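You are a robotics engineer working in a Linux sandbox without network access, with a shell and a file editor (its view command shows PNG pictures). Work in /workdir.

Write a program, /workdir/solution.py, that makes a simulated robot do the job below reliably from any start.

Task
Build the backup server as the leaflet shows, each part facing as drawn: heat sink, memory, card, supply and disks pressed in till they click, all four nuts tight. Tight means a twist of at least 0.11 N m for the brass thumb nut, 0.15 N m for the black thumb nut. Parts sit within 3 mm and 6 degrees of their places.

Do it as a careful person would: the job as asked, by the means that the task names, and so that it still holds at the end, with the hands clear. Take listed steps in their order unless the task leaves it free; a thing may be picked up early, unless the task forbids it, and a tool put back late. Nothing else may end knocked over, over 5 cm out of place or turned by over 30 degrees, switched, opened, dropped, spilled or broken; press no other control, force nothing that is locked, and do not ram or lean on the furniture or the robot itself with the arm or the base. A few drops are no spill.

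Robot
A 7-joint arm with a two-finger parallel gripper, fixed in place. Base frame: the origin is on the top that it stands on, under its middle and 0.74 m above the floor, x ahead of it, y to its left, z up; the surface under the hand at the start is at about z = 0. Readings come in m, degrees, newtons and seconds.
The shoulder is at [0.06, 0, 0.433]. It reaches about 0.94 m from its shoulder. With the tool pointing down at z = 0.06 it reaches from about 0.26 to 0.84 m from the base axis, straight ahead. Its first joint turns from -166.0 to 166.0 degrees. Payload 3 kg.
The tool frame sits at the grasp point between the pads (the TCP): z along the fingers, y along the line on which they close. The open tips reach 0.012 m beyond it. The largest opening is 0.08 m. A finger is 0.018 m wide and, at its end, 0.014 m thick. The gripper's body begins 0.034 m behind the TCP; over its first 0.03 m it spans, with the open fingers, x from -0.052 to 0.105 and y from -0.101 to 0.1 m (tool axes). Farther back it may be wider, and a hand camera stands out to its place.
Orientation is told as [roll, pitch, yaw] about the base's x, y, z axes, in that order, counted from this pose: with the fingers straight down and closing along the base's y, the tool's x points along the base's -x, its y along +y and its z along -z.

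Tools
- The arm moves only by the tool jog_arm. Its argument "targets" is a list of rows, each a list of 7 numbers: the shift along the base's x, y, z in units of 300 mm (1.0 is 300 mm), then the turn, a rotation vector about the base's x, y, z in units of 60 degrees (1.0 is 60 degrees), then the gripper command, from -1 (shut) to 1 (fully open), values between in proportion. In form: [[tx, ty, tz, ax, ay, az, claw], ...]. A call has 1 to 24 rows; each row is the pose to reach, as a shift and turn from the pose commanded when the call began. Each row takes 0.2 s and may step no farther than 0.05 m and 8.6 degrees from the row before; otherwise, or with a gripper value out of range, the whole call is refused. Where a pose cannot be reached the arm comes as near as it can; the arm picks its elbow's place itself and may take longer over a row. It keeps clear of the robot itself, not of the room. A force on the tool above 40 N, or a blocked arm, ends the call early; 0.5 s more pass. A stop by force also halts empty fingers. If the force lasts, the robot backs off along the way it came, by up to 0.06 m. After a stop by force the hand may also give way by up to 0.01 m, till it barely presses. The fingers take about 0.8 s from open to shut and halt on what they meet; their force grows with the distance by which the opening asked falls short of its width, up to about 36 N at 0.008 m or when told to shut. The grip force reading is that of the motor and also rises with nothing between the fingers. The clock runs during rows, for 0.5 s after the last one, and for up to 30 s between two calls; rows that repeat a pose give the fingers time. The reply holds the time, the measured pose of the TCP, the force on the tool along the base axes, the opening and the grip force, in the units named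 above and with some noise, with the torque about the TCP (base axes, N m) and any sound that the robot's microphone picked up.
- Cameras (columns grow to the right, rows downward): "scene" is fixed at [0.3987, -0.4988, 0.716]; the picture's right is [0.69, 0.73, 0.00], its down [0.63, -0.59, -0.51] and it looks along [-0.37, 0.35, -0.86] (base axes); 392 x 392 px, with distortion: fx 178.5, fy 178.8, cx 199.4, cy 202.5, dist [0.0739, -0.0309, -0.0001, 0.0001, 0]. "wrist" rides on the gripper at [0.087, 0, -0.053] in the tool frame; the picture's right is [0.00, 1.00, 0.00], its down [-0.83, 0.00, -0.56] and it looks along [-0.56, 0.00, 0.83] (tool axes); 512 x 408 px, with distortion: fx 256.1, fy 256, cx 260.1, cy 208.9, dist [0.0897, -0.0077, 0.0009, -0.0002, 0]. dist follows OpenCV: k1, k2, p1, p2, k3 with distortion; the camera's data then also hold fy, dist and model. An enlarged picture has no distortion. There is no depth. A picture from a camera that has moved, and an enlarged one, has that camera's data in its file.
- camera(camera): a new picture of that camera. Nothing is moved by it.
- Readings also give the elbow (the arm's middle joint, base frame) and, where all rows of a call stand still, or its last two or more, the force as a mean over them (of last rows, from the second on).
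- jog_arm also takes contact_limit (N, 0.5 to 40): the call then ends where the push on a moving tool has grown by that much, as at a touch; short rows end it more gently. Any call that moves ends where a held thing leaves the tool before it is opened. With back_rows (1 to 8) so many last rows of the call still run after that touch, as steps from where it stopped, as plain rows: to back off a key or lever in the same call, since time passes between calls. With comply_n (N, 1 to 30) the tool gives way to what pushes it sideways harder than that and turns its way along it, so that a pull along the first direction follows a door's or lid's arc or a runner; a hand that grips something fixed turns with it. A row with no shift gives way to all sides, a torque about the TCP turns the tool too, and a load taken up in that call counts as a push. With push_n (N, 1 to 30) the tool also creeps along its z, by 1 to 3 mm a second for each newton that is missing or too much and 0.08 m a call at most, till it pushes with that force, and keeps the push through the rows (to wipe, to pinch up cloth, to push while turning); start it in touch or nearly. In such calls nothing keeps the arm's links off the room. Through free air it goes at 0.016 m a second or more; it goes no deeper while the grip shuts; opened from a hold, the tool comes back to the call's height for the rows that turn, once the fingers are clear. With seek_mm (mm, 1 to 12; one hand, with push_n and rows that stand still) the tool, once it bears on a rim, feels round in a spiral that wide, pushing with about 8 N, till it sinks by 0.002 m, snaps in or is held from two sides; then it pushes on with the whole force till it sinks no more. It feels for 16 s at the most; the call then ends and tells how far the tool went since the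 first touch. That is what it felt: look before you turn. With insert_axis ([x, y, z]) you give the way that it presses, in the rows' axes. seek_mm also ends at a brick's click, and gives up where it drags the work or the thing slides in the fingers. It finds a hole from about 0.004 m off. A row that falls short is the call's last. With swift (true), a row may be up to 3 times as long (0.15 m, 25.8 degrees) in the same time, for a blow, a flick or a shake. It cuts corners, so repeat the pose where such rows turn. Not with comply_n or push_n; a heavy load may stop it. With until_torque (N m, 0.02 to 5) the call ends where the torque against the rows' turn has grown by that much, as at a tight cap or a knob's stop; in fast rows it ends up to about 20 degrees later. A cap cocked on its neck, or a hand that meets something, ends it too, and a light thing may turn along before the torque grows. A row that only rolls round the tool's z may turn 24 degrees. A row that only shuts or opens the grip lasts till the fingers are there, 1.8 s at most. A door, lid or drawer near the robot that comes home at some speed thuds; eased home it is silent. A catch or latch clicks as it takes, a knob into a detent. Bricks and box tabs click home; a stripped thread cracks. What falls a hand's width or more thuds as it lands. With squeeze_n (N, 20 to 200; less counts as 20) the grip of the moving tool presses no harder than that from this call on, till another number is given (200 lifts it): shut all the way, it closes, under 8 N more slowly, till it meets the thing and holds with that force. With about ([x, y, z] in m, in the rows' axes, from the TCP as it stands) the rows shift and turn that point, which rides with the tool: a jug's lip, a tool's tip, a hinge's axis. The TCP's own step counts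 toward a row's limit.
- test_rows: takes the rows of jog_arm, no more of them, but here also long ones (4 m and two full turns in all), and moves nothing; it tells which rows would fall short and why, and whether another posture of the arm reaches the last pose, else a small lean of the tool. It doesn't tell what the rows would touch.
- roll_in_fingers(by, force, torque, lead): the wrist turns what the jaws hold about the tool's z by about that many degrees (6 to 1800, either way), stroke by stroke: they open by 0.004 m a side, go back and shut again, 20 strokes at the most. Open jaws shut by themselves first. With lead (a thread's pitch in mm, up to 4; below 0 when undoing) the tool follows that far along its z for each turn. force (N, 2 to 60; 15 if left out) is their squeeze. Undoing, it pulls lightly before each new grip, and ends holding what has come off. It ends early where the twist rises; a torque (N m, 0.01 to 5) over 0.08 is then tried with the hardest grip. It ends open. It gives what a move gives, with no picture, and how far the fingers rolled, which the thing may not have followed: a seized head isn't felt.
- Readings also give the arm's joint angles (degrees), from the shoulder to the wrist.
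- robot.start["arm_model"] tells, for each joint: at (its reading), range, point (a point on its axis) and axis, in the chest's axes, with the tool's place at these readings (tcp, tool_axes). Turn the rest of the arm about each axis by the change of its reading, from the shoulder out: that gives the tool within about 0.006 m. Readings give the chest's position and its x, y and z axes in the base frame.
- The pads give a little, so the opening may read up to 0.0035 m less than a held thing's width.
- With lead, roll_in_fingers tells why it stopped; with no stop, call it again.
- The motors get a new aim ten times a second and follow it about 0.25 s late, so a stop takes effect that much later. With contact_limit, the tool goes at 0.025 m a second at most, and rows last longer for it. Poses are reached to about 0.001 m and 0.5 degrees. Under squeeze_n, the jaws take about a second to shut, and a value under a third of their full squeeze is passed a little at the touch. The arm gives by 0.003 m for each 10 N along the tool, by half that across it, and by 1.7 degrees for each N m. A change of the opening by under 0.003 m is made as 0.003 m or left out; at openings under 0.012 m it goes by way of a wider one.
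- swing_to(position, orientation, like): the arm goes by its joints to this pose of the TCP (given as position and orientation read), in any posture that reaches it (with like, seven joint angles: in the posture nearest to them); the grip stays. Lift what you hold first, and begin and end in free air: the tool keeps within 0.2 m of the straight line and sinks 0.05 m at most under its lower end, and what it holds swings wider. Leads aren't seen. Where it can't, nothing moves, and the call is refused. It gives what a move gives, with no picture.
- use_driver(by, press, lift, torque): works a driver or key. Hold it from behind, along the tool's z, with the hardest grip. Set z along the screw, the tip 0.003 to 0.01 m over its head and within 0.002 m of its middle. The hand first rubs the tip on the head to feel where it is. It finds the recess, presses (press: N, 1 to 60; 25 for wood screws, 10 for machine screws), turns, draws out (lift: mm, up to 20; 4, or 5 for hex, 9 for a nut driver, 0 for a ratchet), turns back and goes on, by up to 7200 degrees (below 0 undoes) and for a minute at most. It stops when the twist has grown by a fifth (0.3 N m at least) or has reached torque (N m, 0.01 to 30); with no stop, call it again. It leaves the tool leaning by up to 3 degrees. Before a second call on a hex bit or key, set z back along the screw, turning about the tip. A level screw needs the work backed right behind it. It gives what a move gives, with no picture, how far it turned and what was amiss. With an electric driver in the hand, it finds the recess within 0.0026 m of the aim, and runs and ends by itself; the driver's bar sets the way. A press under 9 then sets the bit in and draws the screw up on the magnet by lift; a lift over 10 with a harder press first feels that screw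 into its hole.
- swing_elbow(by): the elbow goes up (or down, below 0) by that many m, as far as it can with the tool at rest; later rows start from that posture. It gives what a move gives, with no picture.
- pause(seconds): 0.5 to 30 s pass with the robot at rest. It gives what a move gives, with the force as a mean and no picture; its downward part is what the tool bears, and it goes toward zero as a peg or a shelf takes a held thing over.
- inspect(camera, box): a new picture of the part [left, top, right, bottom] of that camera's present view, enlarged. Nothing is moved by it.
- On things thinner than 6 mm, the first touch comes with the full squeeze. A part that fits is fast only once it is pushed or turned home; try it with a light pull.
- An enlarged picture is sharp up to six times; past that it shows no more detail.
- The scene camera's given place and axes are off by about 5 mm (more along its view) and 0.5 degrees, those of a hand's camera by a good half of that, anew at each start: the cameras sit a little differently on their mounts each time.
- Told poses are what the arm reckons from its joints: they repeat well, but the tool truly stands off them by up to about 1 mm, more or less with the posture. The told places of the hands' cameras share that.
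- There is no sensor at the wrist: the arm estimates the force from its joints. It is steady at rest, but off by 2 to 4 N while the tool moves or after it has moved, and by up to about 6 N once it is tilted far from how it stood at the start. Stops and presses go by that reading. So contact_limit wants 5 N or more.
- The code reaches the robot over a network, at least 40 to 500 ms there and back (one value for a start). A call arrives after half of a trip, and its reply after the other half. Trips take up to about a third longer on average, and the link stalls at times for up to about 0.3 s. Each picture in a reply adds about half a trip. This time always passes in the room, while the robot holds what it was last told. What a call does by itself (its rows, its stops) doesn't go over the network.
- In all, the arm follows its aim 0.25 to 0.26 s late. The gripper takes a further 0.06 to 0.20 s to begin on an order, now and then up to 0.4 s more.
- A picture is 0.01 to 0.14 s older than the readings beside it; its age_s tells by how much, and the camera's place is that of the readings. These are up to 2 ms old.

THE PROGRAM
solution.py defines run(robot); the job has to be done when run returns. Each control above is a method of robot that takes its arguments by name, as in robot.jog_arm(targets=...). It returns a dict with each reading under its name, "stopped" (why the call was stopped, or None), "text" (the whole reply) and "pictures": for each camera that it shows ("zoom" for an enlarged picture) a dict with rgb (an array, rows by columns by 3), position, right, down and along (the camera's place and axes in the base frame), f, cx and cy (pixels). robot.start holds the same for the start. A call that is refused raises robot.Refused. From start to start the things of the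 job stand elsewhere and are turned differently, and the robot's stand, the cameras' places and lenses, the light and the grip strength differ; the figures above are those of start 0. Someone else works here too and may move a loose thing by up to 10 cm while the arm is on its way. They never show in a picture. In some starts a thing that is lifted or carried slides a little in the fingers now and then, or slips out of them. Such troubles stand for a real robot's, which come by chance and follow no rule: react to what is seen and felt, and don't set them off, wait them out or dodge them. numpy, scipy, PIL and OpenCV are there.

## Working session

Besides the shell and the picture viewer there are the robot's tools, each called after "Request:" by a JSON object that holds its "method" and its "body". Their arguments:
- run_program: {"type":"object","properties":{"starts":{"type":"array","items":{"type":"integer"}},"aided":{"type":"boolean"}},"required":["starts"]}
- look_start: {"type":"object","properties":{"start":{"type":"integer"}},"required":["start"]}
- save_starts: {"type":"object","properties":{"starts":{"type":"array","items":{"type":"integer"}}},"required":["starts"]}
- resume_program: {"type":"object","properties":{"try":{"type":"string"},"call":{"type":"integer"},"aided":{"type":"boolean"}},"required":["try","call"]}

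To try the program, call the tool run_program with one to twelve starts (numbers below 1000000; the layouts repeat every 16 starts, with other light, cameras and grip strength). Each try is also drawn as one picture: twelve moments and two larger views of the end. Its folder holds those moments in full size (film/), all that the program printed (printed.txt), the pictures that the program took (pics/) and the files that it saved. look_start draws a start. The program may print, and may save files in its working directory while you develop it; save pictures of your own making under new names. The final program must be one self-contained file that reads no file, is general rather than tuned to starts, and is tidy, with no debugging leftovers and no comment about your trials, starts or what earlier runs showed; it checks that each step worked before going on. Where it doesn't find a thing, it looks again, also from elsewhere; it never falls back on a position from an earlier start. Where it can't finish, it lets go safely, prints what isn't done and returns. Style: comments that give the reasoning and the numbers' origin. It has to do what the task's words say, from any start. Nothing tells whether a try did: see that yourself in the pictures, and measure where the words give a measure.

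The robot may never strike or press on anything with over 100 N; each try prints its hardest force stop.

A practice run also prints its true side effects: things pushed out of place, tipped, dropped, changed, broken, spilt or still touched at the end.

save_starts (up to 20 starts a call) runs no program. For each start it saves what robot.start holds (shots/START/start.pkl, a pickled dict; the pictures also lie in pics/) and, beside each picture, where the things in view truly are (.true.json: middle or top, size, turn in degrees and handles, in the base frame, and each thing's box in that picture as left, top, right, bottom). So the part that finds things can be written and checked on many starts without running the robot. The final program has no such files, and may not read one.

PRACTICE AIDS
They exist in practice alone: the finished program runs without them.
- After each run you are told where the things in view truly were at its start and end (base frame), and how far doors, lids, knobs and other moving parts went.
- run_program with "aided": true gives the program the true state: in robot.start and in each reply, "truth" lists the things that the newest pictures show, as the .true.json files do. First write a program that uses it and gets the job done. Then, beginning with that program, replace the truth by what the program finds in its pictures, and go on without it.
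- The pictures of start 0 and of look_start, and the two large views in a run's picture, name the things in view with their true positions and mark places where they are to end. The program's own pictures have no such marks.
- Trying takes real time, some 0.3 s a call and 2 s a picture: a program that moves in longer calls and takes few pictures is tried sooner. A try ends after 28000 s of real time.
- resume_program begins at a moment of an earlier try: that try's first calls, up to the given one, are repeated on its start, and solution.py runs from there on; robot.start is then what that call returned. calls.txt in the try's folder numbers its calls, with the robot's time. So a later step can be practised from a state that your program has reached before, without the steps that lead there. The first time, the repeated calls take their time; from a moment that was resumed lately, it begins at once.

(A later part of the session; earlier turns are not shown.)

```bash
cd /workdir && grep "^    [0-9]" runs/027_start3/log.txt | awk '{printf "%s/%s/%s%s  ", $1,$2,$3,($NF=="None"?"":"*")} END{print ""}'; grep -B1 -A2 "until_torque" runs/027_start3/trace.txt | tail -32 | cut -c1-250
```

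```text
40/40/0.00  80/40/0.05  120/40/-0.16  160/40/-0.06  200/40/-0.16  240/40/-0.03  280/40/-0.03  320/40/-0.01  360/40/-0.06  400/40/-0.15  440/40/-0.10  480/40/-0.09  520/40/-0.04  560/40/-0.09  600/40/-0.11  640/40/-0.22  679/40/-0.06  720/40/-0.19  760/40/-0.06  800/40/-0.05  840/40/-0.04  880/40/-0.09  920/40/-0.07  960/40/-0.09  1000/40/-0.08  1040/40/-0.11  1080/40/-0.12  1120/40/-0.06  1160/40/-0.11  1200/40/-0.07  1240/40/-0.09  1280/40/-0.08  1320/40/-0.10  1360/40/-0.09  1400/40/-0.06  1440/40/-0.11  1480/40/-0.03  1520/40/-0.08  1560/40/-0.14  1600/40/-0.12  1640/40/-0.08  1679/40/-0.16  1719/40/-0.14  1759/40/-0.18  1799/40/0.02  1839/40/-0.07  1879/40/-0.14  1919/40/-0.04  1959/40/-0.03  1999/40/-0.14  2039/40/-0.12  2079/40/-0.06  2119/40/-0.05  2159/40/-0.08  2192/34/-0.26*  2198/5/-0.10*  2205/8/-0.20*  2212/6/0.05*  120/120/-0.09  240/120/-0.12  360/120/-0.11  480/120/-0.10  600/120/-0.07  719/120/-0.13  840/120/-0.08  959/120/-0.08  1079/120/-0.04  1199/120/-0.08  1319/120/-0.04  1440/120/-0.06  1560/120/-0.06  1680/120/-0.20  1800/120/0.00  1920/120/-0.10  2040/120/0.02  2159/120/-0.05  2179/19/-0.25*  2197/19/-0.33*  2219/22/-0.23*  2247/28/-0.09*  2283/35/0.01*  2402/120/-0.15  2403/0/0.01*  2523/120/0.00  2525/2/0.21*  2563/37/-0.07*  2565/2/-0.10*  2678/113/0.01*  2681/3/0.02*  2684/2/-0.15*  2686/3/-0.05*  
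446 jog_arm 11 {} t 944.2 [309.7 -15.5  41. ] [0.1, 0.0, 44.6] F [-1.4, -0.1, -0.8] T [-0.12, -0.2, 0.03] w 0.0246 0.0  | roll: [320.0, -110.0]
447 jog_arm 2 {} t 945.4 [309.8 -15.4  41. ] [0.0, -0.1, 44.7] F [-0.4, -0.5, -0.2] T [-0.16, -0.19, 0.09] w 0.0166 42.0  | mean force: [-1.11, -0.15, -0.22] / roll: [320.0, -110.0]
448 jog_arm 22 {'until_torque': 0.28} t 951.1 [309.8 -15.4  40.9] [0.0, 0.1, -75.2] F [0.3, 1.4, -0.4] T [-0.11, -0.21, -0.15] w 0.0172 42.4  | roll: [200.0, -230.0]
449 jog_arm 23 {} t 956.6 [310.4 -15.7  41.1] [-0.3, 0.0, 44.9] F [-0.3, 0.7, 0.1] T [-0.02, -0.08, -0.06] w 0.024 0.1  | roll: [320.0, -110.0]
450 jog_arm 2 {} t 957.8 [309.9 -15.2  41.1] [-0.2, 0.0, 45.0] F [-1.2, 0.8, 0.4] T [0.27, 0.06, 0.0] w 0.0166 42.2  | mean force: [-1.22, 1.43, 1.01] / roll: [320.0, -110.0]
451 jog_arm 22 {'until_torque': 0.28} t 958.8 [309.8 -15.3  41.1] [-0.1, 0.1, 44.6] F [-1.1, 1.5, 2.5] T [-0.14, -0.11, 0.01] w 0.0166 42.2  | roll: [320.0, -110.0] / stopped in row 3: the torque grew by the amount asked; the commanded pose is now th
452 jog_arm 7 {} t 961.0 [309.8 -15.4  41. ] [-0.1, 0.1, 44.6] F [0.2, 0.3, -0.1] T [-0.05, -0.06, -0.04] w 0.0246 0.1  | roll: [320.0, -110.0]
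453 jog_arm 2 {} t 962.4 [309.7 -15.4  41. ] [-0.1, 0.1, 44.7] F [-0.4, 2.0, 3.3] T [-0.16, -0.15, 0.09] w 0.0166 41.8  | mean force: [0.18, 0.57, 0.36] / roll: [320.0, -110.0]
454 jog_arm 22 {'until_torque': 0.28} t 969.0 [309.8 -15.8  41. ] [0.2, -0.1, -75.5] F [-0.2, 0.6, -0.1] T [-0.11, -0.21, 0.0] w 0.017 42.2  | roll: [200.0, -230.0]
455 jog_arm 23 {} t 974.4 [309.9 -15.4  41.3] [-0.2, 0.0, 44.3] F [-0.2, -0.2, -0.7] T [0.05, -0.18, -0.16] w 0.024 0.0  | roll: [320.0, -110.0]
456 jog_arm 2 {} t 975.8 [309.8 -15.3  41.3] [-0.2, 0.0, 44.4] F [-0.5, -0.6, -0.7] T [0.16, -0.09, -0.16] w 0.0164 42.4  | mean force: [-0.59, 0.45, -0.09] / roll: [320.0, -110.0]
457 jog_arm 22 {'until_torque': 0.28} t 977.0 [309.6 -15.4  41.2] [-0.1, 0.1, 42.0] F [-0.9, 1.9, 3.9] T [-0.11, -0.1, 0.21] w 0.0166 41.9  | roll: [320.0, -120.0] / stopped in row 3: the torque grew by the amount asked; the commanded pose is now the
458 jog_arm 7 {} t 980.0 [309.6 -15.6  41.1] [-0.1, 0.1, 44.1] F [-0.2, 1.3, 0.1] T [-0.1, -0.09, -0.03] w 0.0246 0.0  | roll: [320.0, -110.0]
459 jog_arm 2 {} t 981.2 [309.6 -15.5  41.1] [-0.1, 0.1, 44.2] F [-0.2, 1.1, 0.1] T [-0.1, 0.02, 0.05] w 0.0164 42.1  | mean force: [-0.33, 1.45, 0.55] / roll: [320.0, -110.0]
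460 jog_arm 22 {'until_torque': 0.28} t 984.0 [309.9 -15.3  41.1] [-0.1, 0.0, 6.7] F [-0.5, 1.5, 0.5] T [-0.26, -0.05, -0.07] w 0.0166 42.1  | roll: [280.0, -150.0] / stopped in row 9: the torque grew by the amount asked; the commanded pose is now th
461 jog_arm 11 {} t 987.0 [309.9 -15.4  41.2] [0.0, 0.1, 44.6] F [0.9, -0.3, 0.5] T [0.08, -0.06, -0.08] w 0.0246 0.0  | roll: [320.0, -110.0]
462 jog_arm 2 {} t 988.4 [309.8 -15.3  41.1] [0.0, 0.1, 44.6] F [1.4, -0.1, 0.0] T [0.23, 0.08, -0.07] w 0.0164 41.9  | mean force: [0.88, 0.37, 0.74] / roll: [320.0, -110.0]
463 jog_arm 22 {'until_torque': 0.28} t 989.5 [309.7 -15.4  41.1] [0.0, 0.2, 42.9] F [-0.7, 0.7, 3.0] T [-0.11, -0.19, -0.1] w 0.0166 41.9  | roll: [320.0, -110.0] / stopped in row 3: the torque grew by the amount asked; the commanded pose is now the
464 jog_arm 7 {} t 991.7 [309.7 -15.3  40.9] [0.0, 0.2, 44.5] F [-0.7, 0.6, -0.5] T [-0.07, -0.13, -0.08] w 0.0246 0.0  | roll: [320.0, -110.0]
465 jog_arm 2 {} t 992.9 [309.7 -15.3  40.9] [0.0, 0.2, 44.5] F [-1.5, 1.9, 3.3] T [-0.16, -0.24, -0.02] w 0.0164 42.5  | mean force: [-0.55, 0.62, 0.12] / roll: [320.0, -110.0]
466 jog_arm 22 {'until_torque': 0.28} t 999.0 [309.6 -15.1  40.9] [0.0, -0.3, -68.8] F [-1.4, 1.5, 2.3] T [-0.04, -0.09, 0.01] w 0.0166 42.1  | roll: [210.0, -230.0] / stopped in row 22: the torque grew by the amount asked; the commanded pose is now 
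467 jog_arm 23 {} t 1004.4 [310.2 -15.7  40.9] [0.1, 0.1, 44.4] F [0.3, 2.6, -0.8] T [-0.16, -0.09, -0.09] w 0.0246 0.2  | roll: [320.0, -110.0]
468 jog_arm 2 {} t 1005.8 [309.9 -15.1  40.8] [0.2, 0.0, 44.5] F [-2.2, 4.0, -0.9] T [-0.12, -0.01, -0.03] w 0.0164 41.7  | mean force: [-1.61, 3.47, -0.11] / roll: [320.0, -110.0]
469 jog_arm 22 {'until_torque': 0.28} t 1006.9 [309.9 -15.1  40.8] [0.1, 0.1, 41.2] F [-1.9, 2.9, 2.2] T [-0.21, -0.2, 0.02] w 0.0166 41.9  | roll: [320.0, -120.0] / stopped in row 3: the torque grew by the amount asked; the commanded pose is now the
470 jog_arm 7 {} t 1009.1 [309.7 -15.3  41.5] [0.1, 0.1, 44.3] F [0.3, 1.8, -0.3] T [-0.21, -0.04, -0.05] w 0.0246 0.0  | roll: [320.0, -110.0]
471 jog_arm 2 {} t 1010.3 [309.7 -15.2  41.5] [0.1, 0.1, 44.3] F [-0.6, 2.9, 1.8] T [-0.21, 0.01, -0.01] w 0.0164 42.0  | mean force: [0.03, 2.05, 0.35] / roll: [320.0, -110.0]
472 jog_arm 22 {'until_torque': 0.28} t 1011.5 [309.7 -15.2  41.4] [0.1, 0.1, 41.9] F [0.5, 2.3, 3.7] T [-0.22, -0.05, -0.15] w 0.0166 41.9  | roll: [320.0, -120.0] / stopped in row 3: the torque grew by the amount asked; the commanded pose is now th
473 jog_arm 7 {} t 1014.1 [309.7 -15.3  41.2] [0.0, 0.1, 44.4] F [-0.7, -0.7, 0.0] T [0.04, -0.08, -0.08] w 0.0244 0.0  | roll: [320.0, -110.0]
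474 jog_arm 2 {} t 1015.5 [309.7 -15.2  41.2] [0.0, 0.1, 44.4] F [0.0, -0.6, 0.0] T [0.05, -0.18, -0.04] w 0.0164 42.4  | mean force: [-0.86, -0.4, 0.32] / roll: [320.0, -110.0]
475 jog_arm 22 {'until_torque': 0.28} t 1016.7 [309.8 -15.1  41.2] [0.0, 0.1, 41.6] F [0.7, 1.5, 1.8] T [-0.14, -0.02, -0.05] w 0.0166 41.8  | roll: [320.0, -120.0] / stopped in row 3: the torque grew by the amount asked; the commanded pose is now th
476 jog_arm 2 {} t 1017.9 [309.8 -15.2  41.2] [0.0, 0.1, 41.6] F [0.5, 1.3, 0.0] T [-0.18, 0.01, 0.02] w 0.0246 0.0  | mean force: [0.61, 1.27, 0.14] / roll: [320.0, -120.0]
477 jog_arm 15 {} t 1021.5 [309.3 -16.   90.8] [-0.2, -0.1, -15.4] F [-0.2, 0.8, -1.4] T [-0.03, -0.14, -0.13] w 0.0246 0.0  | roll: [260.0, -170.0]
```

```bash
cd /workdir && wc -l src/*.py dev/*.py
```

```text
   126 src/10_geometry.py
   379 src/20_arm.py
   436 src/30_vision.py
   138 src/40_parts.py
   274 src/45_scene.py
   257 src/50_handling.py
   204 src/60_building.py
    17 dev/b_board.py
     6 dev/b_board2.py
    28 dev/b_ch.py
    25 dev/b_ch2.py
     7 dev/b_ch3.py
    37 dev/b_parts.py
    44 dev/base.py
    68 dev/bundle.py
    37 dev/colstat.py
    55 dev/debug.py
    99 dev/explore.py
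    16 dev/full.py
    21 dev/geo.py
    30 dev/kin.py
    65 dev/lib.py
    16 dev/mont.py
    20 dev/ortho.py
    11 dev/p1.py
    15 dev/p2.py
    10 dev/p3.py
     4 dev/p_survey.py
    13 dev/probe.py
     8 dev/show.py
    10 dev/sub.py
    16 dev/survey_world.py
    16 dev/t_cal.py
    22 dev/t_leaf.py
    17 dev/t_plan.py
    20 dev/t_search.py
    12 dev/t_survey.py
  2579 total
```

```bash
cd /workdir && cat src/10_geometry.py src/20_arm.py
```

```text
import itertools
import math
import re

import cv2
import numpy as np
from scipy.optimize import least_squares
from scipy.spatial.transform import Rotation

# Lengths are in metres and angles in degrees; part drawings are in millimetres.
MM = 0.001
X, Y, Z = np.eye(3)
SIDES = (1, -1)


class Trouble(Exception):
    """A step did not work out; the caller may try again."""


def rot(axis, degrees):
    """Rotation matrices about x, y or z (axis 0, 1 or 2) for any array of angles."""
    angle = np.radians(np.asarray(degrees, float))
    i, j = (axis + 1) % 3, (axis + 2) % 3
    R = np.zeros(angle.shape + (3, 3))
    R[..., axis, axis] = 1
    R[..., i, i] = R[..., j, j] = np.cos(angle)
    R[..., j, i] = np.sin(angle)
    R[..., i, j] = -np.sin(angle)
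    return R


def turn_by(rotation_vector):
    return Rotation.from_rotvec(rotation_vector, degrees=True).as_matrix()


def turn_between(first, second):
    """The rotation vector, in the outer frame, that takes one orientation to another."""
    return Rotation.from_matrix(second @ first.T).as_rotvec(degrees=True)


def wrap(degrees, period=360):
    return (degrees + period / 2) % period - period / 2


def norm(v):
    return np.linalg.norm(v, axis=-1)


def unit(v):
    return v / np.maximum(norm(v), 1e-12)[..., None]


class Pose:
    """A rigid placement; `@` chains poses or places points."""

    def __init__(self, t=(0, 0, 0), R=np.eye(3)):
        self.t, self.R = np.array(t, float), np.array(R, float)

    def __matmul__(self, other):
        if isinstance(other, Pose):
            return Pose(self.t + self.R @ other.t, self.R @ other.R)
        return np.asarray(other) @ self.R.T + self.t

    @property
    def inv(self):
        return Pose(-self.R.T @ self.t, self.R.T)

    @property
    def yaw(self):
        return math.degrees(math.atan2(self.R[1, 0], self.R[0, 0]))

    @property
    def tilt(self):
        return math.degrees(math.acos(np.clip(self.R[2, 2], -1, 1)))

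    def shifted(self, by):
        return Pose(self.t + by, self.R)

    def towards(self, other, share):
        return Pose(self.t + share * (other.t - self.t), turn_by(share * turn_between(self.R, other.R)) @ self.R)


def at(x, y, z, yaw=0):
    """A pose given in millimetres."""
    return Pose(np.array([x, y, z]) * MM, rot(2, yaw))


class Boxes:
    """Oriented boxes: centres, axes (as columns) and half sizes."""

    def __init__(self, centres, axes, halves):
        self.centres, self.axes, self.halves = centres, axes, halves

    @staticmethod
    def of(spans):
        """From rows of (x0, x1, y0, y1, z0, z1) in millimetres."""
        spans = np.array(spans, float).reshape(-1, 3, 2) * MM
        return Boxes(spans.mean(2), np.tile(np.eye(3), (len(spans), 1, 1)), abs(spans[..., 1] - spans[..., 0]) / 2)

    @staticmethod
    def join(sets):
        sets = list(sets) + [Boxes.of([])]
        return Boxes(*(np.concatenate([getattr(s, name) for s in sets]) for name in ("centres", "axes", "halves")))

    def placed(self, pose):
        return Boxes(pose @ self.centres, pose.R @ self.axes, self.halves)

    def gaps(self, origins, turns, others, far=0.04):
        """For each placement of these boxes, a lower bound (at most `far`) on their distance to the others."""
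        centres = origins[:, None] + np.einsum("nij,mj->nmi", turns, self.centres)
        local = np.einsum("kji,nmkj->nmki", others.axes, centres[:, :, None] - others.centres, optimize=True)
        rough = norm(np.maximum(abs(local) - others.halves, 0)) - norm(self.halves)[:, None]
        n, m, k = np.nonzero(rough < far)
        # Separating-axis test in the frame of the other box: six face normals and nine edge pairs.
        mine = others.axes[k].transpose(0, 2, 1) @ turns[n] @ self.axes[m]
        edges = mine.transpose(0, 2, 1)
        crossed = np.cross(np.eye(3)[None, :, None], edges[:, None]).reshape(-1, 9, 3)
        crossed = np.where(norm(crossed)[..., None] > 1e-3, unit(crossed), X)
        normals = np.concatenate([np.broadcast_to(np.eye(3), edges.shape), edges, crossed], 1)
        apart = (abs(normals @ local[n, m, k][..., None]) - abs(normals) @ others.halves[k][..., None]
                 - abs(normals @ mine) @ self.halves[m][..., None])
        result = np.full(len(origins), far)
        np.minimum.at(result, n, apart[..., 0].max(1))
        return result


# ---------------------------------------------------------------------------------------------------------------------
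# The arm: kinematics, clearance and motion
# ---------------------------------------------------------------------------------------------------------------------

# Link offsets and joint ranges as robot.start["arm_model"] gives them, reduced to the all-zero posture.
SHOULDER = np.array([0.06, 0, 0.433])
UPPER_ARM = np.array([0.0825, 0, 0.316])
FOREARM = np.array([-0.0825, 0, 0.384])
WRIST_TO_TCP = np.array([-0.088, 0, 0.207])
JOINT_RANGE = np.array([[-164, 164], [-99, 99], [-164, 164], [6, 174], [-164, 164], [-33, 179], [-209, 119]], float)
DOWN = np.diag([-1.0, 1, -1])  # the tool's axes at orientation [0, 0, 0]
FULL_OPENING = 0.08
OUT_OF_REACH = "out of reach"

# Outlines, from the data sheet and pictures of the robot. Tool frame: palm (two steps), box on its back, camera,
# camera strut and flange; then the handle and the cable plug.
HAND = Boxes.of([(-21, 21, -102, 102, -55, -34), (-29, 29, -103, 103, -100, -55), (-53, -20, -19, 19, -73, -34),
                 (74, 111, -15, 15, -80, -46), (25, 80, -6, 6, -97, -65), (-45, 45, -45, 45, -160, -100)])
FITTINGS = Boxes.of([(0, 75, -80, 0, -138, -102), (-35, 0, 0, 112, -118, -78)])
WRIST = Boxes.of([(-135, 50, -60, 60, -55, 55)])  # in the frame after joint 6
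LOWER_FOREARM = Boxes.of([(-55, 55, -125, 125, -200, 55)])  # in the frame after joint 5
# The mounting plate overhangs the table; on it stand the foot and the column, here as balls (x, y, z, radius).
# The sizes include the berth that the arm itself gives them, as test_rows tells it.
PLATE = Boxes.of([(-300, 144, -131, 215, 64, 98)])
COLUMN = np.r_[[(53, 70, 164, 55), (57, 35, 165, 76), (60, 0, 167, 95), (60, 0, 190, 90)],
               np.linspace((60, 0, 240, 72), (60, 0, 500, 78), 11)] * MM
SWING_MARGIN = 0.028  # swing_to keeps this much farther off them than jog_arm does


def fingers(opening):
    """Pad and two steps of the slanted shank of each finger, in the tool frame."""
    half = opening / MM / 2
    steps = [(9, 0, 14, -9, 12), (9.5, 6, 22, -22, -9), (10.5, 14, 27, -34, -22)]
    return Boxes.of([(-x, x, side * (half + y0), side * (half + y1), z0, z1)
                     for side in (1, -1) for x, y0, y1, z0, z1 in steps])


def tool_turn(yaw, lean=0):
    """Tool axes for a yaw, leaning about the closing line; a positive lean raises the camera."""
    return rot(2, yaw) @ rot(1, lean) @ DOWN


def forward(q):
    """TCP, tool axes, wrist centre and the axes after joints 5 and 6, for an array of postures."""
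    upper = rot(2, q[..., 0]) @ rot(1, q[..., 1]) @ rot(2, q[..., 2])
    fore = upper @ rot(1, q[..., 3])
    wrist = SHOULDER + upper @ UPPER_ARM + fore @ FOREARM
    fifth = fore @ rot(2, q[..., 4])
    sixth = fifth @ rot(1, q[..., 5])
    return wrist + sixth @ WRIST_TO_TCP, sixth @ rot(2, q[..., 6]), wrist, fifth, sixth


def postures(pose, step=3.0):
    """All postures that reach a pose: joint 7 is swept, the rest follows in closed form."""
    q7 = np.arange(*JOINT_RANGE[6], step)
    sixth = pose.R @ rot(2, -q7)
    to_shoulder = SHOULDER - pose.t + sixth @ WRIST_TO_TCP
    a, b = norm(UPPER_ARM), norm(FOREARM)
    found = []
    with np.errstate(invalid="ignore"):
        q4 = np.degrees(np.arccos((norm(to_shoulder) ** 2 - a * a - b * b) / (2 * a * b))
                        + math.atan2(UPPER_ARM[0], UPPER_ARM[2]) - math.atan2(FOREARM[0], FOREARM[2]))
        from_fore = -(FOREARM + rot(1, -q4) @ UPPER_ARM)
        from_sixth = np.einsum("nji,nj->ni", sixth, to_shoulder)
        spread = np.arccos(from_fore[:, 2] / np.hypot(from_sixth[:, 0], from_sixth[:, 2]))
        for wrist_side in (1, -1):
            q6 = wrap(np.degrees(wrist_side * spread - np.arctan2(from_sixth[:, 0], from_sixth[:, 2])))
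            v = np.einsum("nij,nj->ni", rot(1, q6), from_sixth)
            q5 = wrap(np.degrees(np.arctan2(from_fore[:, 1], from_fore[:, 0]) - np.arctan2(v[:, 1], v[:, 0])))
            upper = sixth @ rot(1, -q6) @ rot(2, -q5) @ rot(1, -q4)
            for s in (1, -1):
                q1, q2, q3 = np.degrees([np.arctan2(s * upper[:, 1, 2], s * upper[:, 0, 2]),
                                         s * np.arccos(np.clip(upper[:, 2, 2], -1, 1)),
                                         np.arctan2(s * upper[:, 2, 1], -s * upper[:, 2, 0])])
                found.append(np.stack([q1, q2, q3, q4, q5, q6, q7], 1))
        found = np.concatenate(found)
        return found[joint_room(found) > 0.5]


def joint_room(q):
    return np.minimum(q - JOINT_RANGE[:, 0], JOINT_RANGE[:, 1] - q).min(-1)


def body_gaps(boxes, origins, turns):
    """Distance of tool-frame boxes from the robot's own plate and column."""
    gaps = boxes.gaps(origins, turns, PLATE)
    local = np.einsum("nji,nkj->nki", turns, COLUMN[:, :3] - origins[:, None])
    local = np.einsum("mji,nkmj->nkmi", boxes.axes, local[:, :, None] - boxes.centres, optimize=True)
    return np.minimum(gaps, (norm(np.maximum(abs(local) - boxes.halves, 0)) - COLUMN[:, 3:]).min((1, 2)))


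def stack(poses):
    return np.array([p.t for p in poses]), np.array([p.R for p in poses])


def line(first, last, spacing=0.01):
    count = 2 + int(max(norm(last.t - first.t) / spacing, norm(turn_between(first.R, last.R)) / 7))
    return [first.towards(last, share) for share in np.linspace(0, 1, count)]


class Clearance:
    """How much room the arm has among given obstacles, with a given opening and load (tool frame)."""

    def __init__(self, obstacles, opening, load=None):
        self.obstacles, self.opening = obstacles, opening
        self.hand = Boxes.join([HAND, fingers(opening)] + ([] if load is None else [load]))
        self.moving = Boxes.join([self.hand, FITTINGS])

    def gaps(self, origins, turns):
        """For each pose of the tool, its distance from the things and from the robot's own body."""
        return self.moving.gaps(origins, turns, self.obstacles), body_gaps(self.hand, origins, turns)

    def to_things(self, poses):
        return self.moving.gaps(*stack(poses), self.obstacles).min()

    def to_body(self, poses):
        return body_gaps(self.hand, *stack(poses)).min()

    def are_open(self, things, body):
        """Whether a swing can begin or end at such distances."""
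        return (things > 0.028) & (body > SWING_MARGIN + 0.004)

    def of_links(self, q):
        _, _, wrist, fifth, sixth = forward(q)
        return np.minimum.reduce([WRIST.gaps(wrist, sixth, self.obstacles), body_gaps(WRIST, wrist, sixth) + 0.01,
                                  LOWER_FOREARM.gaps(wrist, fifth, self.obstacles)])

    def of_postures(self, q):
        things, body = self.gaps(*forward(q)[:2])
        return np.minimum.reduce([things, self.of_links(q), 4 * (body - SWING_MARGIN) + 0.01])

    def joint_room(self, poses):
        """How far (degrees) the joints stay from their ends along these poses, in the best posture that is clear."""
        choices, room = posture_choices(poses, np.zeros(7))
        return room[self.of_links(choices) > 0.012].max(initial=0) if len(choices) else 0

    def ways_out(self, poses):
        """Ways from the first pose to open air, shortest first: straight up, then level, outwards or sideways."""
        tool = poses[0]
        headings = rot(2, [0, 45, -45, 90, -90]) @ unit((tool.t - SHOULDER) * [1, 1, 0])
        shifts = np.arange(0, 0.23, 0.01)[:, None, None, None] * Z + headings[:, None] * np.arange(0, 0.12, 0.01)[:, None]
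        origins = tool.t + shifts.reshape(-1, 3)
        things, body = np.reshape(self.gaps(origins, np.tile(tool.R, (len(origins), 1, 1))), (2, *shifts.shape[:3]))
        clear = ((np.minimum.accumulate(body[:, :1, :1]) > min(body[0, 0, 0], 0) - 0.002) & self.are_open(things, body)
                 & (np.minimum.accumulate(things, 2) > 0.011) & (np.minimum.accumulate(body, 2) > 0))
        shifts = sorted(shifts[clear], key=lambda shift: shift[2] + 1.3 * norm(shift[:2]) - 0.2 * shift @ headings[0])
        while shifts:
            way = [tool.shifted(shifts[0] * Z), tool.shifted(shifts[0])]
            if self.joint_room(way[::-1] + poses) > 2:
                yield way
            shifts = [shift for shift in shifts if norm(shift - shifts[0]) > 0.018]


def posture_choices(poses, near):
    """Postures for the first pose, best first, from which the following poses can be reached in the same manner."""
    start = postures(poses[0])
    room = joint_room(start)
    for pose in poses[1:]:
        later = postures(pose)
        if not len(start) or not len(later):
            return start[:0], room[:0]
        # Joints 1 and 3 trade off freely while the upper arm is upright, so the wrist and elbow tell the manner.
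        change = abs(start[:, None, 3:] - later[None, :, 3:]).max(2)
        change = np.maximum(change, abs(start[:, None, :3] - later[None, :, :3]).max(2) / 3)
        room = np.minimum(room, np.where(change < 35, joint_room(later)[None] - change / 20, -1).max(1))
    cost = (-12 * np.minimum(room, 12) + 0.25 * abs(start - near).max(1) + 2 * np.maximum(abs(start[:, 1]) - 50, 0)
            + 0.3 * abs(start[:, 2]))
    order = np.argsort(cost)
    order = order[room[order] > 0]
    return start[order], room[order]


def joint_line(first, last, spacing=2.5):
    return np.linspace(first, last, 2 + int(abs(last - first).max() / spacing))


def plan_path(start, goal, clearance, random):
    """Corner postures of a clear path in joint space, or None. Wide berths are tried first."""
    ends = np.array([start, goal])
    end_tcp, end_turns = forward(ends)[:2]
    end_gaps = clearance.of_postures(ends)
    least_down = min(0.7, -end_turns[:, 2, 2].max() - 0.1)  # the tool stays within 45 degrees of pointing down

    def clear(q, berth):
        tcp, turns = forward(q)[:2]
        # An end may itself lie closer to something; the berth asked for grows with the distance from it.
        wanted = np.minimum(berth, (end_gaps - 0.002 + 0.15 * norm(tcp[:, None] - end_tcp)).min(1))
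        return (-turns[:, 2, 2]).min() > least_down and (clearance.of_postures(q) >= wanted).all()

    def free(a, b, berth):
        q = joint_line(a, b)
        return clear(q[::4], berth) and clear(q, berth)

    def sample():
        q = start + (goal - start) * random.uniform(-0.1, 1.1)
        q += random.normal(0, 1, 7) * [15, 12, 15, 10, 20, 15, 25] * random.uniform(0.3, 2) - [0, 8, 0, 4, 0, 0, 0]
        return np.clip(q, JOINT_RANGE[:, 0] + 3, JOINT_RANGE[:, 1] - 3)

    for berth, rounds in ((0.03, 120), (0.018, 250), (0.010, 400)):
        if free(start, goal, berth):
            return [goal]
        trees = [[start]], [[goal]]  # each entry is the path from that end to a node
        for _ in range(rounds):
            q = sample()
            if not clear(q[None], berth):
                continue
            links = []
            for tree in trees:
                nearest = sorted(tree, key=lambda path: norm(path[-1] - q) + 10 * len(path))[:2]
                links.append(next((path for path in nearest if free(path[-1], q, berth)), None))
                if links[-1]:
                    tree.append(links[-1] + [q])
            if all(links):
                path, corners = links[0] + [q] + links[1][::-1], []
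                while len(path) > 1:
                    skip = next(i for i in range(len(path) - 1, 0, -1) if i == 1 or free(path[0], path[i], berth))
                    path = path[skip:]
                    corners.append(path[0])
                return corners
    return None


def routes(first, last):
    """Ways for the tool round the robot from one pose to another: ever higher and wider, and turning either way."""
    offsets = [pose.t - SHOULDER for pose in (first, last)]
    bearings, radii = np.array([(math.degrees(math.atan2(v[1], v[0])), norm(v[:2])) for v in offsets]).T
    short = wrap(Pose(R=last.R @ first.R.T).yaw)
    for lift, bulge in sorted(itertools.product((0, 0.03, 0.07, 0.12), (0, 0.04, 0.09)), key=sum):
        level = max(first.t[2], last.t[2]) + lift
        for turn in (short, short - math.copysign(360, short)):
            lean = turn_between(first.R, rot(2, -turn) @ last.R)
            yield turn, [Pose(SHOULDER * X + level * Z + rot(2, np.interp(s, (0, 1), bearings)) @ X
                              * (np.interp(s, (0, 1), radii) + bulge * math.sin(math.pi * s)),
                              rot(2, s * turn) @ turn_by(s * lean) @ first.R) for s in np.linspace(0, 1, 9)] + [last]


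def through(corners, spacing):
    """Poses along the straight lines between corners, less the first."""
    return [pose for a, b in zip(corners, corners[1:]) for pose in line(a, b, spacing)[1:]]


class Arm:
    """The robot's controls, with the commanded pose kept track of."""

    def __init__(self, robot):
        self.robot = robot
        self.random = np.random.default_rng(0)
        self.opening = FULL_OPENING  # as commanded
        self.heard = ""
        self.note(robot.start)
        self.aim = self.pose

    def note(self, reply):
        self.reply = reply
        self.pose = Pose(reply["position"], Rotation.from_euler("xyz", reply["orientation"], degrees=True).as_matrix() @ DOWN)
        self.q = np.array(reply["joint angles"])
        self.width = reply["width"]
        self.force = np.array(reply.get("mean force", reply["ft_force"]))
        self.heard += "".join(re.findall("heard:.*", reply["text"]))
        return reply

    def rows(self, poses):
        claw = 2 * self.opening / FULL_OPENING - 1
        return [[*map(float, (p.t - self.aim.t) / 0.3), *map(float, turn_between(self.aim.R, p.R) / 60), float(claw)]
                for p in poses]

    def run_rows(self, poses, **options):
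        """One jog_arm call through these poses; returns why it stopped early, or None."""
        reply = self.note(self.robot.jog_arm(targets=self.rows(poses), **options))
        stopped = reply["stopped"] or (OUT_OF_REACH if OUT_OF_REACH in reply["text"] else None)
        self.aim = self.pose if stopped or "push_n" in options else poses[-1]
        return stopped

    def follow(self, corners, step=0.02, **options):
        """Goes along straight lines; returns why it stopped early, or None."""
        poses = through([self.aim] + list(corners), step) + [corners[-1]]
        for first in range(0, len(poses), 24):
            stopped = self.run_rows(poses[first:first + 24], **options)
            if stopped:
                return stopped
        return None

    def shift(self, by, **options):
        return self.follow([self.aim.shifted(by)], **options)

    def go(self, *corners, step=0.02):
        """Moves through free air, where any stop is trouble."""
        stopped = self.follow(corners, step)
        if stopped:
            raise Trouble("the arm stopped on its way: " + stopped)

    def settle(self, goal, point=0 * Z):
        """Goes to a nearby pose, with a point of the tool's frame right on its place.

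        The joints stick and slip, so the arm stops up to 1 mm off its aim; but its readings tell by how much.
        """
        aim = goal
        for gain in (0.7, 0.5, 0.5, 0.4, 0.4, 0.4):
            self.go(aim, step=0.008)
            miss = goal @ point - self.pose @ point
            LOG("    settle", miss / MM, turn_between(self.pose.R, goal.R))
            if norm(miss[:2]) < 0.55 * MM and abs(miss[2]) < 1 * MM:
                break
            aim = aim.shifted(gain * miss)

    def can_follow(self, corners):
        return "fall short" not in self.robot.test_rows(targets=self.rows(corners))["text"]

    def can_reach(self, pose, opening):
        """Whether, by the arm's own reckoning, some posture reaches this pose clear of the robot itself."""
        row = self.rows([pose])[0][:6] + [2 * opening / FULL_OPENING - 1]
        text = self.robot.test_rows(targets=[row])["text"]
        return "fall short" not in text or "another posture" in text

    def set_opening(self, opening):
        self.opening = opening
        # Letting go of a part that has latched can jolt the arm into a stop, which also halts the fingers.
        if self.run_rows([self.aim] * 2) and opening:
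            self.run_rows([self.aim] * 2)

    def swing(self, goal_q):
        """Follows the straight line in joint space, in stretches short enough for swing_to to take them directly."""
        q, stretch = joint_line(self.q, goal_q)[1:], 12
        while len(q):
            end = q[:stretch][-1]
            tcp, turn = forward(end)[:2]
            orientation = Rotation.from_matrix(turn @ DOWN).as_euler("xyz", degrees=True)
            try:
                reply = self.note(self.robot.swing_to(position=tcp.tolist(), orientation=orientation.tolist(), like=end.tolist()))
            except self.robot.Refused:
                if stretch == 1:
                    return False
                stretch //= 2
                continue
            self.aim = self.pose if reply["stopped"] else Pose(tcp, turn)
            if reply["stopped"]:
                raise Trouble("the arm stopped on its way: " + reply["stopped"])
            q = q[stretch:]
        return True

    def is_well_placed(self, last, clearance):
        """Whether the present posture, carried on to this pose, keeps the links off things and the joints off their ends."""
        q = postures(last)
        if not len(q):
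            return False
        nearest = q[np.argmin(abs(q - self.q) @ [0.3, 0.3, 0.3, 0.3, 1, 0.3, 1])][None]
        return clearance.of_links(nearest)[0] > 0.008 and joint_room(self.q) > 0.5

    def travel(self, poses, clearance):
        """Goes to the first pose through free air, in a posture that can go on through the others, if it can."""
        berth = min(0.025, clearance.to_things([self.aim, poses[0]]) - 0.002)
        failed = []
        for turn, route in routes(self.aim, poses[0]):
            way = through([self.aim] + route, 0.02)
            if failed.count(turn) < 3 and clearance.to_things(way) > berth and clearance.to_body(way) > 0.008:
                if self.can_follow(route + poses[1:]):
                    stopped = self.follow(route, 0.04)
                    if stopped not in (None, OUT_OF_REACH):
                        raise Trouble("the arm stopped on its way: " + stopped)
                    if not stopped and self.is_well_placed(poses[-1], clearance) and self.can_follow(poses):
                        return True
                    break
                failed.append(turn)
        # The arm does not get there in its present manner, so it changes its posture on the way.
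        LOG("swing", self.q.round(), len(failed))
        choices = posture_choices(poses, self.q)[0]
        if len(choices):
            choices = choices[clearance.of_links(choices) > 0.012]
        for _ in range(4):
            if not len(choices):
                break
            goal = choices[0]
            choices = choices[abs(choices - goal)[:, 4:].max(1) > 12]
            corners = plan_path(self.q, goal, clearance, self.random)
            if corners and all(self.swing(corner) for corner in corners) and self.can_follow(poses):
                return True
        return False
```

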